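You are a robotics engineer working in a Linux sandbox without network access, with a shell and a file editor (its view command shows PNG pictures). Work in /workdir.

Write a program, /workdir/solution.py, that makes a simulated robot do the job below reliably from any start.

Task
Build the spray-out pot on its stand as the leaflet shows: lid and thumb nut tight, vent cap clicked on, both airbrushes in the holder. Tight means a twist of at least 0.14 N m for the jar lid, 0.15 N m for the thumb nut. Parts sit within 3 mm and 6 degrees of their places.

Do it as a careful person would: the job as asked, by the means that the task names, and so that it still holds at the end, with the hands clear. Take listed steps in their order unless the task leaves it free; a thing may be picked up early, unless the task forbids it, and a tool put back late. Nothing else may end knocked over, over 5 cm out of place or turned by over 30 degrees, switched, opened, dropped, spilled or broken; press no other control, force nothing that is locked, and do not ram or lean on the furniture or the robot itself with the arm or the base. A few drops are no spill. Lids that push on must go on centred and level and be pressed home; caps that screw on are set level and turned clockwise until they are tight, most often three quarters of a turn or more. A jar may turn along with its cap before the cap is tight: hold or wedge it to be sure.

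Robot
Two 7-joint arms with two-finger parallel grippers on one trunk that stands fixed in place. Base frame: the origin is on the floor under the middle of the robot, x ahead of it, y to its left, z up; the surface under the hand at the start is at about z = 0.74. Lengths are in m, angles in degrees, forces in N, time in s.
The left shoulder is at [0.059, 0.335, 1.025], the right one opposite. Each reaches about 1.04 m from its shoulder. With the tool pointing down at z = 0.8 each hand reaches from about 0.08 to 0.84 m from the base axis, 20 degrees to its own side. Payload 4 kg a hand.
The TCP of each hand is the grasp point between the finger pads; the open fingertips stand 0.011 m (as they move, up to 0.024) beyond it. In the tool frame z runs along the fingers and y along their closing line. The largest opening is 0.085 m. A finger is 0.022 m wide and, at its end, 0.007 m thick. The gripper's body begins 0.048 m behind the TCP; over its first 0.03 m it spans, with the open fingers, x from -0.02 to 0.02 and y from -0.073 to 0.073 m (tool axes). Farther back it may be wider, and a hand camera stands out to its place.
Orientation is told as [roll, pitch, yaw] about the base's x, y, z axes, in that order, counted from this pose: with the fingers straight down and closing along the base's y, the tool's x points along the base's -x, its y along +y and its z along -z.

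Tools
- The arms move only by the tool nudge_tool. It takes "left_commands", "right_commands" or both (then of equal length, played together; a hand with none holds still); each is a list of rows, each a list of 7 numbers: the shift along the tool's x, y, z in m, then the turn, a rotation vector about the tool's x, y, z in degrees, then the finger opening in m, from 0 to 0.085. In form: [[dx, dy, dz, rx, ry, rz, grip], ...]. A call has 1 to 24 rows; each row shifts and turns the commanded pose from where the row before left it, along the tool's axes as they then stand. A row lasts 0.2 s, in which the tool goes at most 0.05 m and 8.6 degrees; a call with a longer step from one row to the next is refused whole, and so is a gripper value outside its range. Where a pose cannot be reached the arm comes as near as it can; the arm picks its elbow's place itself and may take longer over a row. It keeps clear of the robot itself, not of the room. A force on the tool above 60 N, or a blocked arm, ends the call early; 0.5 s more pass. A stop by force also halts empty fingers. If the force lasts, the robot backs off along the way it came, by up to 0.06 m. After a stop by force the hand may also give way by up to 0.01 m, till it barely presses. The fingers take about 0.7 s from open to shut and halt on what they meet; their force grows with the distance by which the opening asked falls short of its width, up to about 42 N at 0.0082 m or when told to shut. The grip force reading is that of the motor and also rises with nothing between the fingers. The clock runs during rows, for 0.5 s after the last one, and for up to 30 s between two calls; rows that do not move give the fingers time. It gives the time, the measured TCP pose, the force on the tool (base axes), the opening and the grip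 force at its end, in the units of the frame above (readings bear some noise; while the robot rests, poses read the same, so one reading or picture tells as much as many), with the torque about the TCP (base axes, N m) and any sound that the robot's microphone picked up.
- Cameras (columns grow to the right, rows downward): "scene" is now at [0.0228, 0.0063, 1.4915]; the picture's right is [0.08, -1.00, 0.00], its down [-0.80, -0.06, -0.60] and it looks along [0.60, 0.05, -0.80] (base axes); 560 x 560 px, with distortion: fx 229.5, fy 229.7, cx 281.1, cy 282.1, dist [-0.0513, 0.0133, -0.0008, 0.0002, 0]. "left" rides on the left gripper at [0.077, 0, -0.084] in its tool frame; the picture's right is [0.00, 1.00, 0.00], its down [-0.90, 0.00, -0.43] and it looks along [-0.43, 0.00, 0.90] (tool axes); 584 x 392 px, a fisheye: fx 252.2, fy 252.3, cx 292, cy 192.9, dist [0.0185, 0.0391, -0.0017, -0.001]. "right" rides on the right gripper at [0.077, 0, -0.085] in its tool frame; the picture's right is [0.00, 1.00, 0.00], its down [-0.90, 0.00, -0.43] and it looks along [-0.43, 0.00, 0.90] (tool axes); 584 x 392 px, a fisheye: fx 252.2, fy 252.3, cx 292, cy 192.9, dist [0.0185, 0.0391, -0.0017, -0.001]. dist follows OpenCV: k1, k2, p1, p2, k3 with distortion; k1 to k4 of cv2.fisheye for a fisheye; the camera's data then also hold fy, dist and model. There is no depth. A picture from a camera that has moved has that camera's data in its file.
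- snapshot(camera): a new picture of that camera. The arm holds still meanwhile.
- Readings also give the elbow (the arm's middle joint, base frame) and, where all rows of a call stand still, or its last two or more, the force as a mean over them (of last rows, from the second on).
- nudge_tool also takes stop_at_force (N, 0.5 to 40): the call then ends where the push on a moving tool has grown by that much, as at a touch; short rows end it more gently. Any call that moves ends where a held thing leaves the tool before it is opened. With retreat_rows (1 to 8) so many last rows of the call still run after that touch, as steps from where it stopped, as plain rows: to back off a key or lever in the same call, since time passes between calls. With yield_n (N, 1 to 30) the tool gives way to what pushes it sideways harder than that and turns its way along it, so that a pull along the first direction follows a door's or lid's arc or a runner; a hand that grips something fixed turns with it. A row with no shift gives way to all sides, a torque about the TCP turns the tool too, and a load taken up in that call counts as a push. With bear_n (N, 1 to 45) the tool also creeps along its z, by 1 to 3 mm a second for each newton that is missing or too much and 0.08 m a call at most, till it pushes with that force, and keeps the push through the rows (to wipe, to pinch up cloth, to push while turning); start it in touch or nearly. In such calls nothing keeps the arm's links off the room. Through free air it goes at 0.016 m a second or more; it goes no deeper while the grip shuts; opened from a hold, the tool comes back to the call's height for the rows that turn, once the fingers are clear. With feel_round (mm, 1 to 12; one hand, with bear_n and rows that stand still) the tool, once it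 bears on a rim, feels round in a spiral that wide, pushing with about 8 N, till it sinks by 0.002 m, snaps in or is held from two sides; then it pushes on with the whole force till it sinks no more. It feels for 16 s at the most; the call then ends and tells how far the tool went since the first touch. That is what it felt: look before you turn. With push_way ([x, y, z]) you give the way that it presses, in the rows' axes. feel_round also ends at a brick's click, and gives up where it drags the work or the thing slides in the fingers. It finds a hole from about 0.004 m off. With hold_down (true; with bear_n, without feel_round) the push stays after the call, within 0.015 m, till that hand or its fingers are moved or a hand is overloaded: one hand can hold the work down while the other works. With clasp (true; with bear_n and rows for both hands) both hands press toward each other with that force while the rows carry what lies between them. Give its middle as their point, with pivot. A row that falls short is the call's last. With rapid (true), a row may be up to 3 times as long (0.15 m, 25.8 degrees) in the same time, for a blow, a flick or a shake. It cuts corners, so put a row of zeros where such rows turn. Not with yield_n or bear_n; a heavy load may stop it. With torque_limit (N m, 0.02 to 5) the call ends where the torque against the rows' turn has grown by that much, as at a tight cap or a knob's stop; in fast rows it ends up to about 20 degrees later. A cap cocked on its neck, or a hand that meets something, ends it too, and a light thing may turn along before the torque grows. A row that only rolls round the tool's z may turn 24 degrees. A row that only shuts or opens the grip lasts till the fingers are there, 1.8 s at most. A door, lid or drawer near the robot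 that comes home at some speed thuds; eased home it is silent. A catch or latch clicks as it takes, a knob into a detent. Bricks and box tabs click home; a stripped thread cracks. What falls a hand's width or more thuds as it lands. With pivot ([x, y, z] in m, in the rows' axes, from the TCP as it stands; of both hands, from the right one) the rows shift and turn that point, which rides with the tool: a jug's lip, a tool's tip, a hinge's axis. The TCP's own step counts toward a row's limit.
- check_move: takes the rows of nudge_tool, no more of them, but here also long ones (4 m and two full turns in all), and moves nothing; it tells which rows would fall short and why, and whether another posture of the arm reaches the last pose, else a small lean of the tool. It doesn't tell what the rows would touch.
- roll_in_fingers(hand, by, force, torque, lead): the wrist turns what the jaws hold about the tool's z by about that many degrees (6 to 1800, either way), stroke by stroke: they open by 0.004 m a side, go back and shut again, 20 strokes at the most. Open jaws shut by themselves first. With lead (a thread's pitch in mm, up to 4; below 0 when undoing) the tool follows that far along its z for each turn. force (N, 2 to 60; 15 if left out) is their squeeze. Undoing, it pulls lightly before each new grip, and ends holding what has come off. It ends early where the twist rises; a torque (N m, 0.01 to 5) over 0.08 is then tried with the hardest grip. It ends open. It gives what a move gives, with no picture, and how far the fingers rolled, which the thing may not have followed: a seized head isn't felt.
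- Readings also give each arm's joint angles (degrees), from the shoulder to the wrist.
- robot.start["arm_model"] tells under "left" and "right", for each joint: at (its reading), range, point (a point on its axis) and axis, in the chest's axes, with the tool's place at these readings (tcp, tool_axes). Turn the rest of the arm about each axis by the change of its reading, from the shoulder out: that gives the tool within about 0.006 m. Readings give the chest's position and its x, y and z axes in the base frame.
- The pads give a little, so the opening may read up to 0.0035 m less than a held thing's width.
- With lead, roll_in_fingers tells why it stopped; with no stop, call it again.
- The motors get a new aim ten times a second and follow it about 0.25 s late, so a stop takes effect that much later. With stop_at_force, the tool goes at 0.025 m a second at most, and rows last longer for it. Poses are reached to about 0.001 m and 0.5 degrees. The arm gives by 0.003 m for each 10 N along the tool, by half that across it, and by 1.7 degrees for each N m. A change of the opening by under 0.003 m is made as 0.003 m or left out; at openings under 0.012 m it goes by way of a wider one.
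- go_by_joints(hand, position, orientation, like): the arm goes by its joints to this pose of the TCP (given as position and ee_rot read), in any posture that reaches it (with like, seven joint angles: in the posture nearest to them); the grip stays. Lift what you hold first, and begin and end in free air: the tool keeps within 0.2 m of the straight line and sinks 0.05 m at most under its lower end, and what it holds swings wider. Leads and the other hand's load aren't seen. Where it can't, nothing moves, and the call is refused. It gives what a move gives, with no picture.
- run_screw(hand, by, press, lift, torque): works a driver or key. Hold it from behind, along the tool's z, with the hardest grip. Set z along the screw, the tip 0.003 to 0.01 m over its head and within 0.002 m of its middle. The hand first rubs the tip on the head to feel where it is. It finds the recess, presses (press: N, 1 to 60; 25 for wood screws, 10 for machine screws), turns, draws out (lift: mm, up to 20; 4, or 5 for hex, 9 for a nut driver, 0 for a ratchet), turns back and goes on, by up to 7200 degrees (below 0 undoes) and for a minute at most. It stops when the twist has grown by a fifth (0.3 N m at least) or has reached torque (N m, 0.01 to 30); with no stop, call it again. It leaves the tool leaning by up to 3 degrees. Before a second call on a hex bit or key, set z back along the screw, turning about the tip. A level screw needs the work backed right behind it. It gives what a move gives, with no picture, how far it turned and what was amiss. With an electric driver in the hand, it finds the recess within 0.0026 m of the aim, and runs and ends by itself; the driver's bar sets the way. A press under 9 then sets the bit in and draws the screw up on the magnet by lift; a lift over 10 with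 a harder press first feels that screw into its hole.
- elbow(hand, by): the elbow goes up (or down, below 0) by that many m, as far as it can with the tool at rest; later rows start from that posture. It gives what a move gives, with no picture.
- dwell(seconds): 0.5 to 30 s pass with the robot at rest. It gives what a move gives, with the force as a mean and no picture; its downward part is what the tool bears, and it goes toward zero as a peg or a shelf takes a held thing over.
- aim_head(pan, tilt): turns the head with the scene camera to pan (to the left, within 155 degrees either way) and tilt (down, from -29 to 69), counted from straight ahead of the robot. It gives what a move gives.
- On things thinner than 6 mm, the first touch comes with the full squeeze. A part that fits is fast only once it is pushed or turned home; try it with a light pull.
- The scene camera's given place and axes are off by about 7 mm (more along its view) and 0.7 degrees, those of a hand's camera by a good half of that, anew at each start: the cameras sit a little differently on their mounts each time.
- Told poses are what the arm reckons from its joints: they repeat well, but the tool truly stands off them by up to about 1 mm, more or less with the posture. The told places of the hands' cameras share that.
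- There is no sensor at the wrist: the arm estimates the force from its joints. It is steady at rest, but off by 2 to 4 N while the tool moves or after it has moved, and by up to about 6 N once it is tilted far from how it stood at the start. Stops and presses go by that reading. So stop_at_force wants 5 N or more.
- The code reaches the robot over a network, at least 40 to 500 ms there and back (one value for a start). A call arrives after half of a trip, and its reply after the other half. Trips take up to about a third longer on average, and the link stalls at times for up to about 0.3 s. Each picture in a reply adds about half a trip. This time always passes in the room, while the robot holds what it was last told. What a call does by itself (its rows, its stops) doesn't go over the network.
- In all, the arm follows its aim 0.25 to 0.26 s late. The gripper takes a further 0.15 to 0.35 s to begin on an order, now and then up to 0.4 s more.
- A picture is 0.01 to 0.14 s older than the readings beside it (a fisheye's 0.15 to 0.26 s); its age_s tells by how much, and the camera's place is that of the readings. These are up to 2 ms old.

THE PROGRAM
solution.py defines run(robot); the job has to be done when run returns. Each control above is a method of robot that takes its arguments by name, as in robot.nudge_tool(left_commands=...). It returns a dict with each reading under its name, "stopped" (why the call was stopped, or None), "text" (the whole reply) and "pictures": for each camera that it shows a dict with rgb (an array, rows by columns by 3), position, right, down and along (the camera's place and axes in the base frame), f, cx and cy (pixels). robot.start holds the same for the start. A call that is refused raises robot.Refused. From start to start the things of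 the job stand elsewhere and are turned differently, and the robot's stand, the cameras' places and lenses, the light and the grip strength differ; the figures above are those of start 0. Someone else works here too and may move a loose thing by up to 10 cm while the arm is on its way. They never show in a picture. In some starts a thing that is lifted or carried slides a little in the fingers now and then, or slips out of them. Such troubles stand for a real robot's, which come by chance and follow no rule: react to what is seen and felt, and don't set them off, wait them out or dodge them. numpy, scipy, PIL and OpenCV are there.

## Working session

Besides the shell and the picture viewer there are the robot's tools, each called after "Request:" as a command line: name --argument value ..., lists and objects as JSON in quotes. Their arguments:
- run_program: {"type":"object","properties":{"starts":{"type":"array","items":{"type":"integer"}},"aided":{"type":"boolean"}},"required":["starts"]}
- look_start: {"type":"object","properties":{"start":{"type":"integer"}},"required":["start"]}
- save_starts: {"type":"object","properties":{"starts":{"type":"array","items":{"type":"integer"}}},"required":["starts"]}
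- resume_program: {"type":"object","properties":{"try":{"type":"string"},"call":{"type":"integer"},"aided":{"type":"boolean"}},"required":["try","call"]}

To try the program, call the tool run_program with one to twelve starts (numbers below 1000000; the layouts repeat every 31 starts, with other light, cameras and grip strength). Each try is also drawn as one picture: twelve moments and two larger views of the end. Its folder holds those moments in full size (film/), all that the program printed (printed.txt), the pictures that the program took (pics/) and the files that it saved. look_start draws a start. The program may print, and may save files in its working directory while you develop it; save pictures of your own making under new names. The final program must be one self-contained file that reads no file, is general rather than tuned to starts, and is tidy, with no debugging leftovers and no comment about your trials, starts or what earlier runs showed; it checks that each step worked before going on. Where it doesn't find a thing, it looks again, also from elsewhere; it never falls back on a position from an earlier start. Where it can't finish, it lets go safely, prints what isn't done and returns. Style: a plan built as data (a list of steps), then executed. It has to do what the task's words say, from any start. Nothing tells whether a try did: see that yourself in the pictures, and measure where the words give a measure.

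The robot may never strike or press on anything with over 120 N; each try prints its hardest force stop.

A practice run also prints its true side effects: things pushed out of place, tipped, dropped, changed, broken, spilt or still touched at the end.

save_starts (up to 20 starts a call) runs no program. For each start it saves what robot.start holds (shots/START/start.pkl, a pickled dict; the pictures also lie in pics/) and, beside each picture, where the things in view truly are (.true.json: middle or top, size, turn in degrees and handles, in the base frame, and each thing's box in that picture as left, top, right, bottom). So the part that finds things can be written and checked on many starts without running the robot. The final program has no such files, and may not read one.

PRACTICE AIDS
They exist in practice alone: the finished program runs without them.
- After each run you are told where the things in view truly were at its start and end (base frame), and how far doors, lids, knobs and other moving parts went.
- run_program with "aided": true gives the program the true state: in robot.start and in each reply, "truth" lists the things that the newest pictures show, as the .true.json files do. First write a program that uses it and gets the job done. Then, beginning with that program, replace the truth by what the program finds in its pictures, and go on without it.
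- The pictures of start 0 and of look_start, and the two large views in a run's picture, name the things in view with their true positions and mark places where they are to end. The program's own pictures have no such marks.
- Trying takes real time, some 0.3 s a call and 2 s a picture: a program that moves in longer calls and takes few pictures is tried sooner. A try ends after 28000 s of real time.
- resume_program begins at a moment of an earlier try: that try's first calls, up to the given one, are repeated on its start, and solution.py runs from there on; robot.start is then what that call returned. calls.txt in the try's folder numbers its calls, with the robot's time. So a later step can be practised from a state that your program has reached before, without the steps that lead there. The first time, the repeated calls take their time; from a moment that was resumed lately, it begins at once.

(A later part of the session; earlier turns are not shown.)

```bash
cd /workdir; wc -l src/*.py dev/*.py; cat src/a_geom.py src/b_parts.py
```

```text
   216 src/a_geom.py
   172 src/b_parts.py
   247 src/c_vision.py
   227 src/d_find.py
   205 src/e_arm.py
   309 src/f_work.py
   306 src/g_job.py
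    39 dev/cam.py
    12 dev/e1.py
    30 dev/e2.py
    34 dev/e3.py
    31 dev/e4.py
    41 dev/e5.py
    24 dev/e6.py
     9 dev/e7.py
     9 dev/ed.py
    50 dev/h.py
    38 dev/lib0.py
    34 dev/lib1.py
    22 dev/m1.py
    10 dev/m2.py
    33 dev/m3.py
    13 dev/m4.py
    36 dev/m5.py
    74 dev/measure.py
   110 dev/rec.py
    19 dev/replay.py
     6 dev/rs.py
     7 dev/t1.py
    18 dev/t10.py
    25 dev/t11.py
    17 dev/t2.py
    11 dev/t3.py
    15 dev/t4.py
    10 dev/t5.py
     8 dev/t6.py
    30 dev/t7.py
     6 dev/t8.py
     6 dev/t9.py
     6 dev/v0.py
     2 dev/x1.py
    21 dev/x2.py
    16 dev/x3.py
     8 dev/x4.py
    26 dev/x5.py
    16 dev/x6.py
     6 dev/x7.py
     6 dev/x8.py
  2616 total
import functools
import itertools
import math
from dataclasses import dataclass, field, replace

import cv2
import numpy as np
from scipy.linalg import block_diag
from scipy.spatial.transform import Rotation

MM = 0.001
X, Y, Z = np.eye(3)
HANDS = ("left", "right")


# ---------------------------------------------------------------- poses

def unit(v):
    v = np.asarray(v, float)
    return v / (np.linalg.norm(v, axis=-1, keepdims=True) + 1e-12)


def norm(v):
    return float(np.linalg.norm(v))


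def turn(axis, degrees):
    return cv2.Rodrigues(unit(axis) * math.radians(degrees))[0]


def rotvec(rot):
    """Rotation vector of a matrix, in degrees."""
    return Rotation.from_matrix(rot).as_rotvec(degrees=True)


def angle(a, b):
    return math.degrees(math.atan2(norm(np.cross(a, b)), float(np.dot(a, b))))


def swing(a, b):
    """The least rotation that takes direction a to direction b."""
    axis = np.cross(a, b)
    return turn(axis if norm(axis) > 1e-9 else X, angle(a, b))


def heading(v):
    return math.degrees(math.atan2(v[1], v[0]))


def wrap(degrees, period=360.0):
    return (degrees + period / 2) % period - period / 2


def frame(position=(0, 0, 0), rot=None):
    pose = np.eye(4)
    pose[:3, 3] = position
    if rot is not None:
        pose[:3, :3] = rot
    return pose


def inverse(pose):
    return frame(-pose[:3, :3].T @ pose[:3, 3], pose[:3, :3].T)


def apply(pose, points):
    return np.asarray(points, float) @ pose[:3, :3].T + pose[:3, 3]


def shifted(pose, by):
    return frame(pose[:3, 3] + by, pose[:3, :3])


def turned(pose, rot, about):
    return frame(about + rot @ (pose[:3, 3] - about), rot @ pose[:3, :3])


def twisted(pose, twist, about):
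    return shifted(turned(pose, cv2.Rodrigues(np.array(twist[3:6]))[0], about), twist[:3])


def gap(a, b):
    """Distance (m) and angle (degrees) between two poses."""
    return norm(a[:3, 3] - b[:3, 3]), norm(rotvec(a[:3, :3].T @ b[:3, :3]))


def alike(pose, period):
    """The poses that differ from this one by turns of period degrees about its z; for 0, a dozen."""
    return [pose @ frame(rot=turn(Z, yaw)) for yaw in range(0, 360, period or 30)]


def squared(pose, target, period):
    """The pose, turned about its z by whole periods (for 0, freely) to be most like the target."""
    yaw = heading((inverse(pose) @ target)[:3, 0])
    return pose @ frame(rot=turn(Z, period * round(yaw / period) if period else yaw))


# ---------------------------------------------------------------- shapes (given in mm)

def along_line(a, b):
    count = int(np.clip(norm(b - a) / (1.7 * MM), 2, 36))
    points = a + np.outer((np.arange(count) + 0.5) / count, b - a)
    return points, np.tile(unit(b - a), (count, 1))


def joined(pairs):
    return tuple(np.concatenate(column) for column in zip(*pairs))


class Box:
    """A block; with hole set, only the rim of a square opening."""
    soft = False

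    def __init__(self, centre, size, colour=None, rot=np.eye(3), hole=False):
        centre, half = np.array(centre) * MM, np.array(size) * MM / 2
        signs = np.array(list(itertools.product((-1, 1), repeat=3)))
        self.colour, self.hole = colour, hole
        self.corners = centre + (signs * half) @ rot.T
        self.normals = np.vstack([rot.T, -rot.T])
        self.offsets = self.normals @ centre + np.tile(half, 2)
        sides = [(i, j) for i, j in itertools.combinations(range(8), 2)
                 if (signs[i] != signs[j]).sum() == 1 and not (hole and signs[i, 2] < 0)]
        self.creases = joined(along_line(self.corners[i], self.corners[j]) for i, j in sides)

    def edges(self, eye):
        return self.creases

    def skin(self):
        return np.vstack([self.corners, self.creases[0][1::4]])


class Rod:
    """A cylinder or cone from a to b (heights on the z axis, or points); with hole set, a rim.
    The edges of a soft one show only where they are part of the outline."""

    def __init__(self, a, b, radius, end_radius=None, colour=None, rims=(0, 1), hole=False, soft=False):
        self.ends = [(Z * e if np.isscalar(e) else np.array(e, float)) * MM for e in (a, b)]
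        self.radii = np.array([radius, end_radius or radius]) * MM
        self.colour, self.hole, self.soft = colour, hole, soft
        length = norm(self.ends[1] - self.ends[0])
        self.axis = Z if hole else (self.ends[1] - self.ends[0]) / length
        self.slope = 0.0 if hole else (self.radii[1] - self.radii[0]) / length
        spokes = self.spokes(24)
        self.corners = np.vstack([e + r * spokes for e, r in zip(self.ends, self.radii)])
        mantle = unit(spokes - self.slope * self.axis)
        self.normals = np.vstack([mantle, -self.axis, self.axis])
        self.offsets = np.r_[np.sum(mantle * (self.ends[0] + 0.99 * self.radii[0] * spokes), 1),
                             -self.axis @ self.ends[0], self.axis @ self.ends[1]]
        circles = [(np.zeros((0, 3)), np.zeros((0, 3)))]
        for k in (0,) if hole else rims:
            spokes = self.spokes(int(np.clip(3.7 * self.radii[k] / MM, 10, 80)))
            circles.append((self.ends[k] + self.radii[k] * spokes, np.cross(self.axis, spokes)))
        self.creases = joined(circles)

    def spokes(self, count):
        phases = np.arange(count) * 2 * math.pi / count
        return np.stack([np.cos(phases), np.sin(phases), 0 * phases], 1) @ swing(Z, self.axis).T

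    def skin(self):
        feet, heads = np.split(self.corners, 2)
        rings = np.linspace(feet, heads, 2 + int(norm(self.ends[1] - self.ends[0]) / (12 * MM)))
        return rings[:, ::1 if self.radii.max() > 12 * MM else 3].reshape(-1, 3)

    def edges(self, eye):
        """The rims, and the two lines on which the mantle turns away from the eye."""
        if self.hole:
            return self.creases
        height = (eye - self.ends[0]) @ self.axis
        aside = eye - self.ends[0] - height * self.axis
        cosine = (self.radii[0] + self.slope * height) / (norm(aside) + 1e-9)
        if abs(cosine) > 0.97:
            return self.creases
        across = math.sqrt(1 - cosine ** 2) * np.cross(self.axis, unit(aside))
        spokes = [cosine * unit(aside) + sign * across for sign in (-1, 1)]
        return joined([self.creases] + [along_line(self.ends[0] + self.radii[0] * s,
                                                   self.ends[1] + self.radii[1] * s) for s in spokes])


def rim(centre, radius):
    return Rod(centre, centre, radius, hole=True)


class Shape:
    """A rigid thing made of convex pieces."""

    def __init__(self, *pieces):
        self.pieces = pieces
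        self.solids = [p for p in pieces if not p.hole]
        self.corners = np.vstack([p.corners for p in self.solids])
        self.centre = (self.corners.min(0) + self.corners.max(0)) / 2
        self.radius = np.linalg.norm(self.corners - self.centre, axis=1).max()
        self.normals = np.vstack([p.normals for p in self.solids])
        self.offsets = np.concatenate([p.offsets for p in self.solids])
        self.firsts = np.cumsum([0] + [len(p.offsets) for p in self.solids[:-1]])
        painted = [p for p in self.solids if p.colour]
        self.colour = painted[0].colour if painted else None
        self.painted = Shape(*painted) if 0 < len(painted) < len(self.solids) else self

    def skin(self):
        """Points on the edges of all pieces, a few mm apart, for tests of clearance."""
        points = [p.skin() for p in self.solids]
        return np.vstack(points)

    def distance(self, points):
        """How far points lie outside (never more than the true distance)."""
        return np.maximum.reduceat(points @ self.normals.T - self.offsets, self.firsts, axis=1).min(1)

    def hides(self, points, eye, shrink=0.15 * MM):
        """Whether the shape stands between each point and the eye."""
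        outside = points @ self.normals.T - self.offsets + shrink
        rate = (eye - points) @ self.normals.T
        cut = -outside / np.where(np.abs(rate) < 1e-12, 1e-12, rate)
        enter = np.maximum.reduceat(np.where(rate < 0, cut, 0.0), self.firsts, axis=1)
        leave = np.minimum.reduceat(np.where(rate < 0, 1.0, cut), self.firsts, axis=1)
        return (np.maximum(enter, 0.0) < np.minimum(leave, 1.0)).any(1)


# ---------------------------------------------------------------- the kit
# A part's origin is the middle of its foot and z is up as it is fitted. An airbrush's origin is
# where its stem meets its body, with x along the handle. The board's origin is on its top, under
# the stand; x runs towards the leaflet.

TABLE_HEIGHT = 0.74
BOARD_THICKNESS = 6 * MM
BOARD_LOW, BOARD_HIGH = np.array([-95, -310]) * MM, np.array([185, 310]) * MM
AREA_LOW, AREA_HIGH = np.array([-270, -470]) * MM, np.array([290, 470]) * MM
PLATE = np.array([89, 219, 12]) * MM
POST_STORE = np.array([145, -250, 0]) * MM
BRUSH_RESTS = [frame(np.array([-2.5, y, 33.8]) * MM, turn(Y, -6.5)) for y in (-175, -245)]
LEAFLET_LEAN = turn(Y, -62)
PORT, PORT_AXIS = np.array([-28.4, 0, 31.6]), turn(Y, -32) @ Z
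CUP, CUP_AXIS = np.array([-27.8, 0, 0]), turn(Y, -9) @ Z

BLOCKS = Shape(Box((0, -210, 7.8), (30, 100, 15.6)), rim((0, -175, 15.6), 5.2), rim((0, -245, 15.6), 5.2),
               Box((145, -250, 7.8), (27.2, 27.2, 15.6)))
BOARD = Shape(Box((45, 0, -3), (279.4, 619.4, 6), "wood"), *BLOCKS.pieces)
STAND = Shape(Box((0, 0, 5.8), (89, 219, 11.6), "slate"), Rod((0, 62, 12), (0, 62, 27), 32.1),
              rim((0, 62, 27), 28.2), Box((0, -58, 24.8), (23.3, 23.3, 25.6)),
              Box((0, -58, 37.6), (14.4, 14.4, 0), hole=True))
LEAFLET = Shape(Box(LEAFLET_LEAN @ (149, 0, -1), (298, 420, 2), "paper", LEAFLET_LEAN),
                Box((105, 0, 12), (170, 420, 24)), Box((115, 0, 35), (140, 420, 70)), Box((125, 0, 70), (80, 420, 140)))
CLUTTER = Shape(Box((100, 720, 40), (900, 500, 100)), Box((100, -725, 40), (900, 500, 100)),
                Box((400, 720, 140), (400, 560, 300)))
JAR = Shape(Rod(0, 54, 27.3, colour="glass", rims=(0,)), Rod(54, 68.6, 25, colour="glass", rims=(1,)),
            rim(68.6, 21.9), rim(5.8, 24.5))
GUARD = Shape(Rod(0, 22, 15, colour="blue"), Rod(22, 26.2, 20, colour="blue"),
              Rod(26.2, 28.2, 24.4, colour="blue"), Rod(28.2, 38.2, 7.8, colour="blue"), rim(38.2, 4.8))
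LID_PORT = Shape(Rod(PORT - 10 * PORT_AXIS, PORT, 6, rims=(1,)), Rod(PORT - PORT_AXIS, PORT, 2.6, rims=(1,)))
LID = Shape(Rod(0, 26.3, 28.6, colour="black", soft=True), Rod(26.3, 31.8, 14.1, rims=(1,)), rim(31.8, 11.7),
            *LID_PORT.pieces)
FILTER = Shape(Rod(0.4, 15.4, 10.9, colour="white"))
CAP = Shape(Rod(0, 19.6, 17.5, colour="red"))
POST = Shape(Box((0, 0, 42.4), (13.7, 13.7, 84.8)), Box((0, 0, 90.5), (9.7, 9.7, 11.4)), Rod(96.2, 107.4, 2.8))
BAR = Shape(Box((0, 0, 6), (22, 66, 12), "blue"), Box((0, 0, 12), (10.4, 10.4, 0), hole=True),
            *[Rod((0, y, 0), (0, y, 15.8), 11.3, colour="blue") for y in (-40, 40)],
            *[rim((0, y, 15.8), 4.8) for y in (-40, 40)])
NUT = Shape(Rod(0, 14, 12.2, colour="brass", soft=True))
BRUSH = Shape(Rod(-65.8 * X, -35.8 * X, 1.9, 5.7, rims=(0,)), Rod(-35.8 * X, 16 * X, 5.7, rims=()),
              Rod(16 * X, 75 * X, 6.1, 4.1, "red", rims=(0,)), Rod(75 * X, 78 * X, 4.1, 2.7, "red", rims=(1,)),
              Rod(-33, -16, 3.8, rims=(0,)), Rod(-16, -11, 5.8, rims=(0,)), Rod(-11, -4, 5.8, 4, rims=()),
              Rod(4, 15, 1.5, rims=()), Rod(15, 18.2, 4.2),
              Rod(CUP + 4 * CUP_AXIS, CUP + 15 * CUP_AXIS, 3.1, 9.7, rims=()),
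              Rod(CUP + 15 * CUP_AXIS, CUP + 28.5 * CUP_AXIS, 9.7, 11.8, rims=(1,)))


@dataclass(eq=False)
class Thing:
    """Something in the room, and where it is believed to be."""
    name: str
    shape: Shape
    pose: np.ndarray = None

    @property
    def centre(self):
        return apply(self.pose, self.shape.centre)

    @property
    def corners(self):
        return apply(self.pose, self.shape.corners)

    @property
    def skin(self):
        return apply(self.pose, self.shape.skin)

    def at(self, pose):
        return Thing(self.name, self.shape, pose)

    def distance(self, points):
        return self.shape.distance(apply(inverse(self.pose), points))


@dataclass
class Grip:
    """A way to pinch a part across the z axis of a frame in it. The fingers reach down to floor (mm)
    in that frame; the hand may stand at each of the azimuths and lean by each of the pitches."""
    width: float
    floor: float
    azimuths: tuple = tuple(range(0, 360, 15))
    pitches: tuple = (0, 12, -12, 24, -24, 36, 50, 65, 80, 95)
    cost: float = 0.0
    base: np.ndarray = field(default_factory=frame)


@dataclass(eq=False)
class Part(Thing):
    """A part of the kit. It looks the same after a turn by period degrees about its z (0: round), and
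    counts as seen from this agreement on. It lies in one of its rests, or stands in one of its stores."""
    seen_from: float = 0.5
    period: int = 0
    grips: tuple = ()
    rests: tuple = ()
    stores: tuple = ()
    support: Thing = None
    doubtful: bool = True


JAR_SIDE_GRIP = Grip(55, 20, pitches=(80,))


def tipped(axis, *degrees):
    return tuple(turn(axis, d) for d in degrees)


def make_parts():
    square = (0, 90, 180, 270)
    brush_grips = [Grip(12, -9, (0, 180), (0, 10, -10, 20, -20), base=frame(4 * MM * X))]
    brush_grips += [Grip(12, -9, (0, 180), (0, 10, -10, 20, -20), 1.5, frame(19 * MM * X, turn(X, roll))) for roll in (-12, 12)]
    brush_grips += [Grip(11, floor, (0, 180), (0, 12, -12, 24), 1 + (x - 22) / 12 + (floor + 5) / 2,
                         frame(x * MM * X, turn(X, side * roll)))
                    for x in (22, 32, 42) for side in (-1, 1) for roll in range(70, 101, 5) for floor in (-5, -3.5)]
    parts = [
        Part("post", POST, None, 0.33, 90, [Grip(13.9, 52, square)], tipped(Y, 90), [frame(POST_STORE)]),
        Part("lid", LID, None, 0.3, 360, [Grip(57.2, 12, (0, 20, 40, 140, 160, 180, 200, 220, 320, 340))], tipped(Y, 0)),
        Part("holder bar", BAR, None, 0.5, 180, [Grip(22, 2, (90, 270))], tipped(Y, 0, 180, 90)),
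        Part("splash guard", GUARD, None, 0.48, 0, [Grip(16, 29.7), Grip(30, 5, cost=4)], tipped(Y, 0, 71, 149, 180)),
        Part("vent cap", CAP, None, 0.5, 0, [Grip(35, 9.5)], tipped(Y, 0, 90)),
        Part("first airbrush", BRUSH, None, 0.42, 360, brush_grips, tipped(X, 80, -80), BRUSH_RESTS),
        Part("second airbrush", BRUSH, None, 0.42, 360, brush_grips, tipped(X, 80, -80), BRUSH_RESTS),
        Part("thumb nut", NUT, None, 0.36, 0, [Grip(24.6, 3)], tipped(Y, 0, 90)),
        Part("filter", FILTER, None, 0.45, 0, [Grip(22, 7.5)], tipped(Y, 0, 90)),
        Part("jar", JAR, None, 0.2, 0, [Grip(55, 33)], tipped(Y, 0, 90)),
    ]
    return {part.name: part for part in parts}


# ---------------------------------------------------------------- the hand, in its tool frame

DOWN = np.diag([-1.0, 1.0, -1.0])
FULL_OPENING = 0.085
CAMERA = frame((0.077, 0, -0.085), turn(Y, -25.5) @ turn(Z, 90))


def fingertip(opening):
    """How far the fingertips stand beyond the TCP."""
    return (math.sqrt(57.15 ** 2 - (opening / MM / 2 - 6) ** 2) - 33) * MM


def span(x, y, z):
    """A block from its extents along each axis."""
    return Box(np.mean([x, y, z], axis=1), np.ptp([x, y, z], axis=1))


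@functools.lru_cache(maxsize=None)
def jaws_shape(opening_mm):
    half, tip = opening_mm / 2, fingertip(opening_mm * MM) / MM
    pieces = []
    for side in (-1, 1):
        knuckle, hinge = np.array([0, side * (half + 16), tip - 46]), np.array([0, side * 34, -72])
        pieces += [span((-11, 11), (side * half, side * (half + 7)), (tip - 38, tip)),
                   span((-8, 8), (side * (half + 7), side * (half + 13)), (tip - 38, tip - 8)),
                   span((-14, 14), (side * (half + 1), side * (half + 32)), (tip - 55, tip - 38)),
                   Box((knuckle + hinge) / 2, (39, 28, norm(knuckle - hinge)), rot=swing(Z, knuckle - hinge)),
                   span((-19.5, 19.5), (0, side * (62 + 0.27 * half)), (-98, -55))]
    return Shape(*pieces, span((-16, 16), (-28, 28), (-98, -48)))


@functools.lru_cache(maxsize=None)
def hand_shape(opening_mm):
    return Shape(*jaws_shape(opening_mm).pieces, Rod(-150, -96, 39), Rod(-350, -150, 47),
                 span((-56, -30), (-18, 18), (-122, -83)), span((30, 80), (-47, 47), (-165, -133)),
                 Box((83, 0, -97.5), (26, 26, 25), rot=turn(Y, -25.5)), span((30, 75), (-6, 6), (-128, -100)))


def pad_marks(opening):
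    """The pale flanks of the two pads, which the hand's camera always sees."""
    tip = fingertip(opening) / MM
    return Shape(*[Box((10.95, side * (opening / MM / 2 + 4.0), tip - 20.9), (0.1, 4.9, 34.2)) for side in (-1, 1)])
```

```bash
cd /workdir; cat src/c_vision.py src/d_find.py
```

```text
# ---------------------------------------------------------------- pictures

WOOD_COLOUR = np.array([165.0, 140.0, 108.0])
COARSE = [(9, True)] * 3 + [(5, True)] * 2
FINE = [(4, False)] * 2 + [(3, False)] * 2 + [(2, False)] * 2


def ramp(value, zero, one):
    return np.clip((value - zero) / (one - zero), 0, 1)


def likeness(image, colour):
    """How much each pixel of a balanced picture looks like a colour of the kit, from 0 to 1."""
    r, g, b = np.moveaxis(image + 4, -1, 0)
    light = (r + g + b) / 3
    grey = ramp(np.abs(r - b) / light, 0.34, 0.16)
    tests = {
        "red": lambda: ramp((r - g) / r, 0.2, 0.45) * ramp((g - b) / r, 0.25, 0.13),
        "blue": lambda: ramp((b - r) / b, 0.12, 0.42) * ramp((b - g) / b, 0.05, 0.2) * ramp(b, 25, 50),
        "brass": lambda: ramp((g - b) / g, 0.28, 0.5) * ramp((r - g) / r, 0.5, 0.38),
        "white": lambda: ramp(b, 135, 185) * ramp(g, 160, 195),
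        "paper": lambda: ramp(g, 140, 175) * ramp(np.abs(r - b) / light, 0.34, 0.25),
        "black": lambda: ramp(light, 118, 88) * grey,
        "slate": lambda: grey,
        "wood": lambda: ramp((r - b) / light, 0.14, 0.32) * ramp((r - g) / r, 0.4, 0.28),
        "glass": lambda: ramp((g - 0.56 * r - 0.44 * b) / light, 0.01, 0.09) * ramp((r - b) / light, 0.55, 0.4)
        * ramp((b - r) / light, 0.35, 0.2),
    }
    return tests[colour]().astype(np.float32)


def sample(image, pixels, mode=cv2.INTER_LINEAR):
    pixels = np.asarray(pixels, np.float32)
    if pixels.ndim == 2:
        return sample(image, pixels[:, None], mode)[:, 0]
    return cv2.remap(image, pixels[..., 0], pixels[..., 1], mode)


def in_sight(points, eye, things):
    """Which points none of the things hides from the eye. The jar is clear."""
    seen, rays = np.ones(len(points), bool), unit(points - eye)
    for thing in things:
        towards = thing.centre - eye
        near = seen & (towards @ towards - (rays @ towards) ** 2 < thing.shape.radius ** 2)
        if thing.shape is not JAR and near.any():
            back = inverse(thing.pose)
            shrink = -0.8 * MM if thing.name == "hand" else 0.6 * MM
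            seen[near] = ~thing.shape.hides(apply(back, points[near]), apply(back, eye), shrink)
    return seen


class View:
    """A picture from a hand's camera. The arm holds the correction of the camera's mount; slip is
    this picture's own small correction of the told pose."""

    def __init__(self, picture, arm, opening, others=()):
        axes = np.stack([picture["right"], picture["down"], picture["along"]], 1)
        self.told = frame(picture["position"], Rotation.from_matrix(axes).as_matrix())
        self.arm, self.opening, self.others, self.slip = arm, opening, list(others), np.zeros(6)
        self.focal = np.array([picture["f"], picture.get("fy", picture["f"])])
        self.middle = np.array([picture["cx"], picture["cy"]]) - 0.5
        self.lens = np.r_[np.asarray(picture["dist"])[::-1], 1.0]
        self.image = cv2.GaussianBlur(np.asarray(picture["rgb"], np.float32), (0, 0), 0.7)
        self.gain, self.maps = np.ones(3), {}
        rows, columns = np.indices(self.image.shape[:2])
        self.inside = (np.hypot(columns - self.middle[0], rows - self.middle[1]) < 1.12 * self.focal[0]).astype(np.uint8)
        self.inside[:4] = self.inside[-4:] = 0

    @property
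    def pose(self):
        return twisted(self.told, self.slip, self.told[:3, 3]) @ self.arm.mount

    @property
    def tool(self):
        return twisted(self.told, self.slip, self.told[:3, 3]) @ inverse(CAMERA)

    @property
    def hand(self):
        return Thing("hand", jaws_shape(round(self.opening / MM)), self.tool)

    def project(self, points):
        local = apply(inverse(self.pose), points)
        aside = np.linalg.norm(local[..., :2], axis=-1, keepdims=True) + 1e-12
        off_axis = np.minimum(np.arctan2(aside, local[..., 2:]), 1.6)
        return self.middle + self.focal * local[..., :2] / aside * off_axis * np.polyval(self.lens, off_axis ** 2)

    def read(self, image, points, things=()):
        """The image's values at many points, and which of them no hand or thing covers."""
        free = self.inside.copy()
        for thing in [self.hand] + self.others + list(things):
            for piece in thing.shape.solids:
                outline = cv2.convexHull(self.project(apply(thing.pose, piece.skin())).astype(np.int32))
                cv2.fillConvexPoly(free, outline, 0)
        pixels = self.project(points)
        return sample(image, pixels), sample(cv2.erode(free, np.ones((5, 5))), pixels, cv2.INTER_NEAREST) > 0

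    def balance(self, wood, things):
        """Scale the channels so that these points of the board show its usual colour."""
        values, seen = self.read(self.image, wood, things)
        if seen.sum() > 20:
            self.arm.gain = self.gain * WOOD_COLOUR / np.maximum(np.median(values[seen], axis=0), 1)
        self.image = (self.image * self.arm.gain / self.gain).astype(np.float32)
        self.gain, self.maps = self.arm.gain, {}

    def colour(self, name):
        if name not in self.maps:
            self.maps[name] = likeness(self.image, name)
        return self.maps[name]

    def sees(self, points, things):
        """Which points are in the picture, with neither a hand nor one of the things before them."""
        framed = sample(self.inside, self.project(points), cv2.INTER_NEAREST) > 0
        return framed & in_sight(points, self.pose[:3, 3], [self.hand] + self.others + list(things))


class Trace:
    """The edges of a thing that one view should show."""

    def __init__(self, thing, view, others):
        self.thing, self.view, shape = thing, view, thing.shape
        eye = apply(inverse(thing.pose), view.pose[:3, 3])
        edges = [piece.edges(eye) for piece in shape.pieces]
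        points, tangents = joined(edges)
        kinds = np.repeat([(bool(p.colour), p.soft) for p in shape.pieces], [len(e[0]) for e in edges], axis=0)
        keep = np.ones(len(points), bool) if others is None else view.sees(apply(thing.pose, points), others)
        if shape is not JAR:
            keep[keep] = ~shape.hides(points[keep], eye)
        points, tangents, (painted, soft) = points[keep], tangents[keep], kinds[keep].T
        aside = unit(np.cross(points - eye, tangents)) * 0.9 * MM
        left, right = (shape.painted.hides(eye + 3 * (points - eye + sign * aside), eye, 0.0) for sign in (1, -1))
        outline = (left != right) & painted
        keep = outline | ~soft
        self.points, self.outline = points[keep], outline[keep]
        self.tangents = np.where(left[:, None], -tangents, tangents)[keep]

    def place(self):
        """Points in the room, their pixels, and the directions along and across (outward on an outline)."""
        points = apply(self.thing.pose, self.points)
        pixels = self.view.project(points)
        along = unit(self.view.project(apply(self.thing.pose, self.points + 0.1 * MM * self.tangents)) - pixels)
        return points, pixels, along, along[:, ::-1] * (-1, 1)

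    def match(self, reach, by_colour):
        """Look across each edge for the picture's edge: points, normals, offsets (pixels), weights."""
        points, pixels, along, across = self.place()
        by_colour = by_colour and self.outline.sum() > 8
        image = self.view.colour(self.thing.shape.colour) if by_colour else self.view.image
        steps = np.arange(-reach - 1, reach + 1.01, 0.5)
        lines = pixels[:, None] + steps[:, None] * across[:, None]
        strips = [sample(image, lines + k * along[:, None], cv2.INTER_CUBIC) for k in (-1.2, 0, 1.2)]
        profile = sum(strips) / 3
        drop = profile[:, :-2] - profile[:, 2:]
        slope = 60 * np.maximum(drop, 0) * self.outline[:, None] if by_colour else np.linalg.norm(drop, axis=2)
        before, peak, after = slope[:, :-2], slope[:, 1:-1], slope[:, 2:]
        steps = steps[2:-2]
        merit = np.where((peak >= before) & (peak > after), peak ** 0.7 * np.exp(-(steps / reach) ** 2), 0)
        best = (np.arange(len(points)), merit.argmax(1))
        bend = np.minimum(before[best] - 2 * peak[best] + after[best], -1e-6)
        offsets = steps[best[1]] + np.clip(0.25 * (before[best] - after[best]) / bend, -0.5, 0.5)
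        askew = 0 if by_colour else np.sum((strips[0] - strips[2])[:, 2:-2][best] ** 2, axis=1)
        return points, across, offsets, (merit[best] > 0) * peak[best] ** 2 / (peak[best] ** 2 + 1.5 * askew + 20)

    def merit(self):
        """Per point, how well it lies on an edge; per outline point, how well the colour ends there."""
        _, _, offsets, weights = self.match(2, False)
        points, pixels, _, across = self.place()
        slack = 0.5 + 0.3 * MM * self.view.focal[0] / norm(points[0] - self.view.pose[:3, 3])
        contrast = np.zeros(0)
        if self.outline.any():
            inner, outer = (sample(self.view.colour(self.thing.shape.colour), (pixels + k * across)[self.outline])
                            for k in (-2, 2.5))
            contrast = inner - outer
        return weights * np.exp(-(offsets / slack) ** 2), contrast


def traces(thing, views, others):
    found = [Trace(thing, view, others) for view in views]
    return [trace for trace in found if len(trace.points) > 8]


def agreement(thing, views, others):
    """How well the views bear out the thing's pose, from 0 to 1."""
    merits = [trace.merit() for trace in traces(thing, views, others)]
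    if not merits:
        return 0.0
    on_edge, contrast = joined(merits)
    edges = float(on_edge.sum()) / (len(on_edge) + 6)
    return edges if len(contrast) < 8 or thing.shape is JAR else math.sqrt(edges * max(contrast.mean(), 0))


def evidence(thing, views, others):
    """How much more of the thing's edges the views show than chance would."""
    return sum(float(np.sum(trace.merit()[0] - 0.4)) for trace in traces(thing, views, others))


def leeway(shift, degrees, axes=np.eye(3)):
    """Prior on a pose: spreads (mm and degrees) along and about the given axes, as an information matrix."""
    spread = np.r_[np.broadcast_to(shift, 3) * MM, np.radians(np.broadcast_to(degrees, 3))]
    both = np.kron(np.eye(2), axes)
    return both @ np.diag(1 / np.maximum(spread, 1e-6) ** 2) @ both.T


def fit(priors, views, others=(), passes=COARSE + FINE, slip=False, mounts=False, pads=False):
    """Move things (a dict of thing: leeway) until their edges lie on those in the views. With slip, each
    view's own pose is corrected too; with mounts, the cameras are calibrated; pads adds the fingers' marks."""
    things = list(priors)
    arms = list(dict.fromkeys(view.arm for view in views)) if mounts else []
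    loose = list(views) if slip else []
    slot = {item: np.arange(6) + 6 * k for k, item in enumerate(things + loose + arms)}
    prior = block_diag(*priors.values(), *[leeway(0.3, 0.05)] * len(loose), *[leeway(6, 0.6)] * len(arms))
    moved = np.zeros(len(prior))
    for view in loose:
        moved[slot[view]] = view.slip
    for count, (reach, by_colour) in enumerate(passes):
        if count % 3 == 0:
            seen = [trace for thing in things
                    for trace in traces(thing, views, [t for t in list(others) + things if t is not thing])]
            if pads:
                seen += [Trace(Thing("pads", pad_marks(v.opening), v.tool), v, None) for v in views]
        normal, pull = prior.copy(), -prior @ moved
        for trace in seen:
            view, thing = trace.view, trace.thing
            if thing.name == "pads":
                thing.pose = view.tool
            points, across, offsets, weights = trace.match(reach, by_colour)
            pixels = view.project(points + 1e-6 * np.vstack([np.zeros(3), np.eye(3)])[:, None])
            rate = np.sum((pixels[1:] - pixels[0]) * across, axis=2).T / 1e-6
            eye = view.pose
            levers = np.cross(points - eye[:3, 3], rate)
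            blocks = {view.arm: -np.hstack([rate @ eye[:3, :3], levers @ eye[:3, :3]])} if mounts else {}
            if thing in slot:
                blocks[thing] = np.hstack([rate, np.cross(points - thing.centre, rate)])
                blocks.update({view: -np.hstack([rate, levers])} if slip else {})
            columns, jacobian = np.concatenate([slot[item] for item in blocks]), np.hstack(list(blocks.values()))
            weights = weights / (1 + (offsets / (0.25 * reach)) ** 2) / (0.4 * reach) ** 2
            normal[np.ix_(columns, columns)] += jacobian.T @ (jacobian * weights[:, None])
            pull[columns] += jacobian.T @ (weights * offsets)
        step = np.linalg.solve(normal, pull)
        moved += step
        for thing in things:
            thing.pose = twisted(thing.pose, step[slot[thing]], thing.centre)
        for view in loose:
            view.slip = moved[slot[view]]
        for arm in arms:
            arm.mount = arm.mount @ twisted(np.eye(4), step[slot[arm]], np.zeros(3))


# ---------------------------------------------------------------- finding things

CELL = 4 * MM


def grid(low, high, pitch):
    xs, ys = (np.arange(a, b + pitch / 2, pitch) for a, b in zip(low, high))
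    return np.stack(np.broadcast_arrays(xs[:, None], ys, 0.0), -1)


def within(points, low, high):
    return np.all((points[..., :2] > low) & (points[..., :2] < high), axis=-1)


def votes(readings):
    """Mean of what several views read at the same points; it fades where few of them see a point."""
    return sum(values * seen for values, seen in readings) / (sum(seen for _, seen in readings) + 0.4)


def spots(vote, radius, count):
    """The cells in which a patch of about this radius stands out most, each with its long direction."""
    size = radius / CELL
    response = cv2.GaussianBlur(vote, (0, 0), 0.5 * size) - 0.8 * cv2.GaussianBlur(vote, (0, 0), 1.2 * size)
    cells = np.moveaxis(np.indices(vote.shape), 0, -1)
    least = max(0.2 * response.max(), 0.015)
    for _ in range(count):
        peak = np.unravel_index(response.argmax(), vote.shape)
        if response[peak] < least:
            return
        near = np.linalg.norm(cells - peak, axis=2) < 1.1 * size
        spread = np.cov(cells[near].T, aweights=vote[near] ** 2 + 1e-9)
        response[near] = 0
        yield peak, heading(np.linalg.eigh(spread)[1][:, 1])


def spun(lid, views):
    """The lid's pose, turned until its port matches."""
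    return max(alike(lid.pose, 4), key=lambda pose: evidence(Thing("port", LID_PORT, pose), views, [lid.at(pose)]))


class Bench:
    """What is known of the work place."""

    def __init__(self):
        self.board, self.stand = Thing("board", BOARD), Thing("stand", STAND)
        self.leaflet, self.clutter = Thing("leaflet", LEAFLET), Thing("clutter", CLUTTER)
        self.parts = make_parts()

    def things(self, *without):
        everything = [self.board, self.stand, self.leaflet, self.clutter, *self.parts.values()]
        return [thing for thing in everything if thing.pose is not None and thing not in without]

    def ground(self, points):
        """Height of the table, the board or the stand's plate under each point."""
        on_board = within(apply(inverse(self.board.pose), points), BOARD_LOW, BOARD_HIGH)
        on_plate = within(apply(inverse(self.stand.pose), points), -PLATE[:2] / 2, PLATE[:2] / 2)
        return self.board.pose[2, 3] - BOARD_THICKNESS * ~on_board + PLATE[2] * on_plate

    def height(self, things):
        """How far the lowest point of these things is over the ground."""
        points = np.vstack([thing.skin for thing in things])
        return float(np.min(points[:, 2] - self.ground(points)))

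    def obstacles(self, *without):
        return self.things(self.board, *without) + [Thing("blocks", BLOCKS, self.board.pose)]

    def balance(self, view):
        if self.board.pose is not None:
            wood = grid(BOARD_LOW + 0.015, BOARD_HIGH - 0.015, 0.015).reshape(-1, 3)
            view.balance(apply(self.board.pose, wood), self.things(self.board, self.clutter))

    def find_board(self, views):
        """Look for a warm rectangle with the grey stand on it. Tells whether there is one."""
        points = grid((0.1, -0.8), (1.1, 0.8), CELL) + Z * (TABLE_HEIGHT + BOARD_THICKNESS)
        readings = []
        for view in views:
            warmth, seen = view.read(np.log((view.image[..., 0] + 4) / (view.image[..., 2] + 4)), points)
            readings.append((ramp(warmth - np.percentile(warmth[seen], 35), 0.08, 0.3) - 0.5, seen))
        vote, best = votes(readings), 0.2
        for yaw in range(-40, 41, 2):
            local = grid((-0.44, -0.44), (0.44, 0.44), CELL) @ turn(Z, yaw)
            plate, board = within(local, -PLATE[:2] / 2, PLATE[:2] / 2), within(local, BOARD_LOW, BOARD_HIGH)
            border = within(local, BOARD_LOW - 0.04, BOARD_HIGH + 0.04) & ~board
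            kernel = sum(k * area / area.sum() for k, area in ((0.5, board & ~plate), (-0.25, plate), (-0.25, border)))
            score = cv2.filter2D(vote, -1, kernel, borderType=cv2.BORDER_CONSTANT)
            if score.max() > best:
                best, self.board.pose = score.max(), frame(points.reshape(-1, 3)[score.argmax()], turn(Z, yaw))
        self.stand.pose = self.clutter.pose = self.board.pose
        return self.board.pose is not None

    def calibrate(self, views):
        """Fit board, stand and the cameras' mounts together. Tells whether the views agree with the result."""
        for view in views:
            self.balance(view)
        priors = {thing: leeway((20, 20, 3), (0.01, 0.01, 3)) for thing in (self.board, self.stand)}
        fit(priors, views, passes=[(18, True)] * 3 + COARSE + FINE, slip=True, mounts=True)
        fit(priors, views, passes=FINE[2:], slip=True, mounts=True, pads=True)
        self.clutter.pose = self.board.pose
        return agreement(self.stand, views, [self.board]) > 0.5

    def find_leaflet(self, views):
        """The leaflet leans behind the board, anywhere along it."""
        sheet = grid((0.01, -0.2), (0.12, 0.2), 0.01).reshape(-1, 3) @ LEAFLET_LEAN.T
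        poses = [self.board.pose @ frame((0.215, y, -BOARD_THICKNESS)) for y in np.arange(-0.2, 0.2, 0.005)]
        points = np.array([apply(pose, sheet) for pose in poses])
        vote = votes([view.read(view.colour("paper"), points) for view in views])
        self.leaflet.pose = poses[vote.mean(1).argmax()]
        fit({self.leaflet: leeway((15, 15, 1), (0.01, 0.01, 4))}, views, passes=[(14, True)] * 3 + COARSE)

    def lowered(self, shape, rot, place):
        """The pose in which a shape, held in this attitude with its middle over a place, touches the ground."""
        pose = frame(place - rot @ shape.centre, rot)
        points = apply(pose, shape.skin)
        return shifted(pose, Z * np.max(self.ground(points) - points[:, 2]))

    def settled(self, shape, rot, place):
        """The same, after it has tipped as far as it would."""
        for step in (8, 8, 8, 4, 4, 2, 2, 1, 0.5):
            tips = [rot] + [turn(turn(Z, way) @ X, step) @ rot for way in range(0, 360, 45)]
            rot = min(tips, key=lambda r: apply(self.lowered(shape, r, place), shape.centre)[2])
        return self.lowered(shape, rot, place)

    def guesses(self, part, rest, place, direction):
        """Poses of a part whose coloured patch shows at this place, long in this direction."""
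        painted = part.shape.painted
        extent = np.ptp(painted.corners @ rest.T, axis=0)
        if max(extent[:2]) > 2 * min(extent[:2]):
            yaws = direction - 90 * extent[:2].argmax() + np.array([0, 180])
        else:
            yaws = [0] if abs(rest[2, 2]) > 0.99 else range(0, 360, 45)
        for yaw in yaws:
            rot = turn(Z, yaw) @ rest
            middle = place + rot @ (part.shape.centre - painted.centre)
            level, leaning = self.lowered(part.shape, rot, middle), self.settled(part.shape, rot, middle)
            yield from [leaning] if gap(level, leaning)[1] < 12 else [leaning, level]

    def best_views(self, thing, views, others, count=5):
        points = apply(thing.pose, thing.shape.skin[::5])
        worth = [view.sees(points, others).mean() ** 2 / norm(view.pose[:3, 3] - thing.centre) for view in views]
        return [views[k] for k in np.argsort(worth)[::-1][:count] if worth[k] > 0.8]

    def trial(self, part, pose, views):
        """Fit a part from a first guess: the weight of the evidence, the fitted copy and the views that show it."""
        copy, others = part.at(pose), self.things(part)
        views = self.best_views(copy, views, others)
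        if len(views) >= 2:
            fit({copy: leeway((8, 8, 1.5), (4, 4, 15))}, views, others)
            overlaps = any(other.distance(copy.centre[None])[0] < 0 for other in others)
            score = agreement(copy, views, others)
            if not overlaps:
                return score, copy, views
        return 0.0, copy, views

    def polish(self, part, views):
        """Level a part that stands flat, and fit it finely."""
        others, tilt = self.things(part), 4
        level = self.lowered(part.shape, swing(part.pose[:3, 2], Z) @ part.pose[:3, :3], part.centre)
        if gap(level, part.pose)[1] < 4.5 and abs(part.at(level).centre[2] - part.centre[2]) < 2.2 * MM:
            part.pose, tilt = level, 0.01
        if part.shape is LID:
            part.pose = spun(part, views)
        fit({part: leeway((2, 2, tilt / 4), (tilt, tilt, 4))}, views, others, FINE)

    def find(self, part, views):
        """Search the views for a loose part. Tells whether it was found."""
        trials = [self.trial(part, self.board.pose @ store, views) for store in part.stores]
        if part.shape.colour:
            painted = part.shape.painted
            points = apply(self.board.pose, grid(AREA_LOW, AREA_HIGH, CELL))
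            points[..., 2] = self.ground(points) + 0.55 * np.ptp(painted.corners, axis=0).min()
            covers = self.things(part, self.board, self.clutter, *[self.stand] * (part.shape is not LID))
            vote = votes([view.read(view.colour(part.shape.colour), points, covers) for view in views])
            for cell, direction in spots(vote, painted.radius, 4):
                for rest in part.rests:
                    trials += [self.trial(part, pose, views) for pose in self.guesses(part, rest, points[cell], direction)]
        score, copy, views = max(trials, key=lambda trial: trial[0], default=(0, None, []))
        part.doubtful = score < part.seen_from
        if not part.doubtful:
            part.pose = copy.pose
            self.polish(part, views)
        return not part.doubtful

    def carry_along(self, thing, before):
        """A thing has moved from the pose before: what is fitted on it has moved with it."""
        for part in self.parts.values():
            if part.support is thing:
                earlier, part.pose = part.pose, thing.pose @ inverse(before) @ part.pose
                self.carry_along(part, earlier)

    def register(self, view):
        """Correct the pose of a new view, and that of the stand, by the board's and the stand's edges."""
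        fixed = {self.board: leeway(0.05, 0.01), self.stand: leeway((0.5, 0.5, 0.05), (0.01, 0.01, 0.3))}
        before = self.stand.pose
        fit(fixed, [view], self.things(*fixed), [(6, False)] + FINE, slip=True)
        self.carry_along(self.stand, before)

    def follow(self, thing, views, prior, passes):
        """Correct the pose of a thing that is about where it is believed to be."""
        before = thing.pose
        fit({thing: prior}, views, self.things(thing), passes)
        self.carry_along(thing, before)

    def shows(self, part, views):
        return agreement(part, views, self.things(part)) > min(0.8 * part.seen_from, 0.27)

    def track(self, part, views, near, far):
        """Fit a part that is most likely within the near leeway of its believed pose, but may be
        anywhere within the far one. Tells whether the views show it."""
        others, believed = self.things(part), part.at(part.pose)
        fit({part: near}, views, others, FINE)
        best = max(1.1 * agreement(part, views, others) + 0.04, 0.8 * part.seen_from)
        twists = np.random.default_rng(0).multivariate_normal(np.zeros(6), np.linalg.inv(far), 40)
        for count, twist in enumerate([np.zeros(6), *twists]):
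            if count > 5 and best > part.seen_from + 0.15:
                break
            copy = part.at(twisted(believed.pose, twist, believed.centre))
            fit({copy: far}, views, others)
            score = agreement(copy, views, others)
            if score > best:
                best, part.pose = score, copy.pose
        if part.shape is LID:
            copy = part.at(spun(part, views))
            fit({copy: near}, views, others, FINE)
            part.pose = copy.pose if agreement(copy, views, others) > agreement(part, views, others) + 0.015 else part.pose
        return self.shows(part, views)
```

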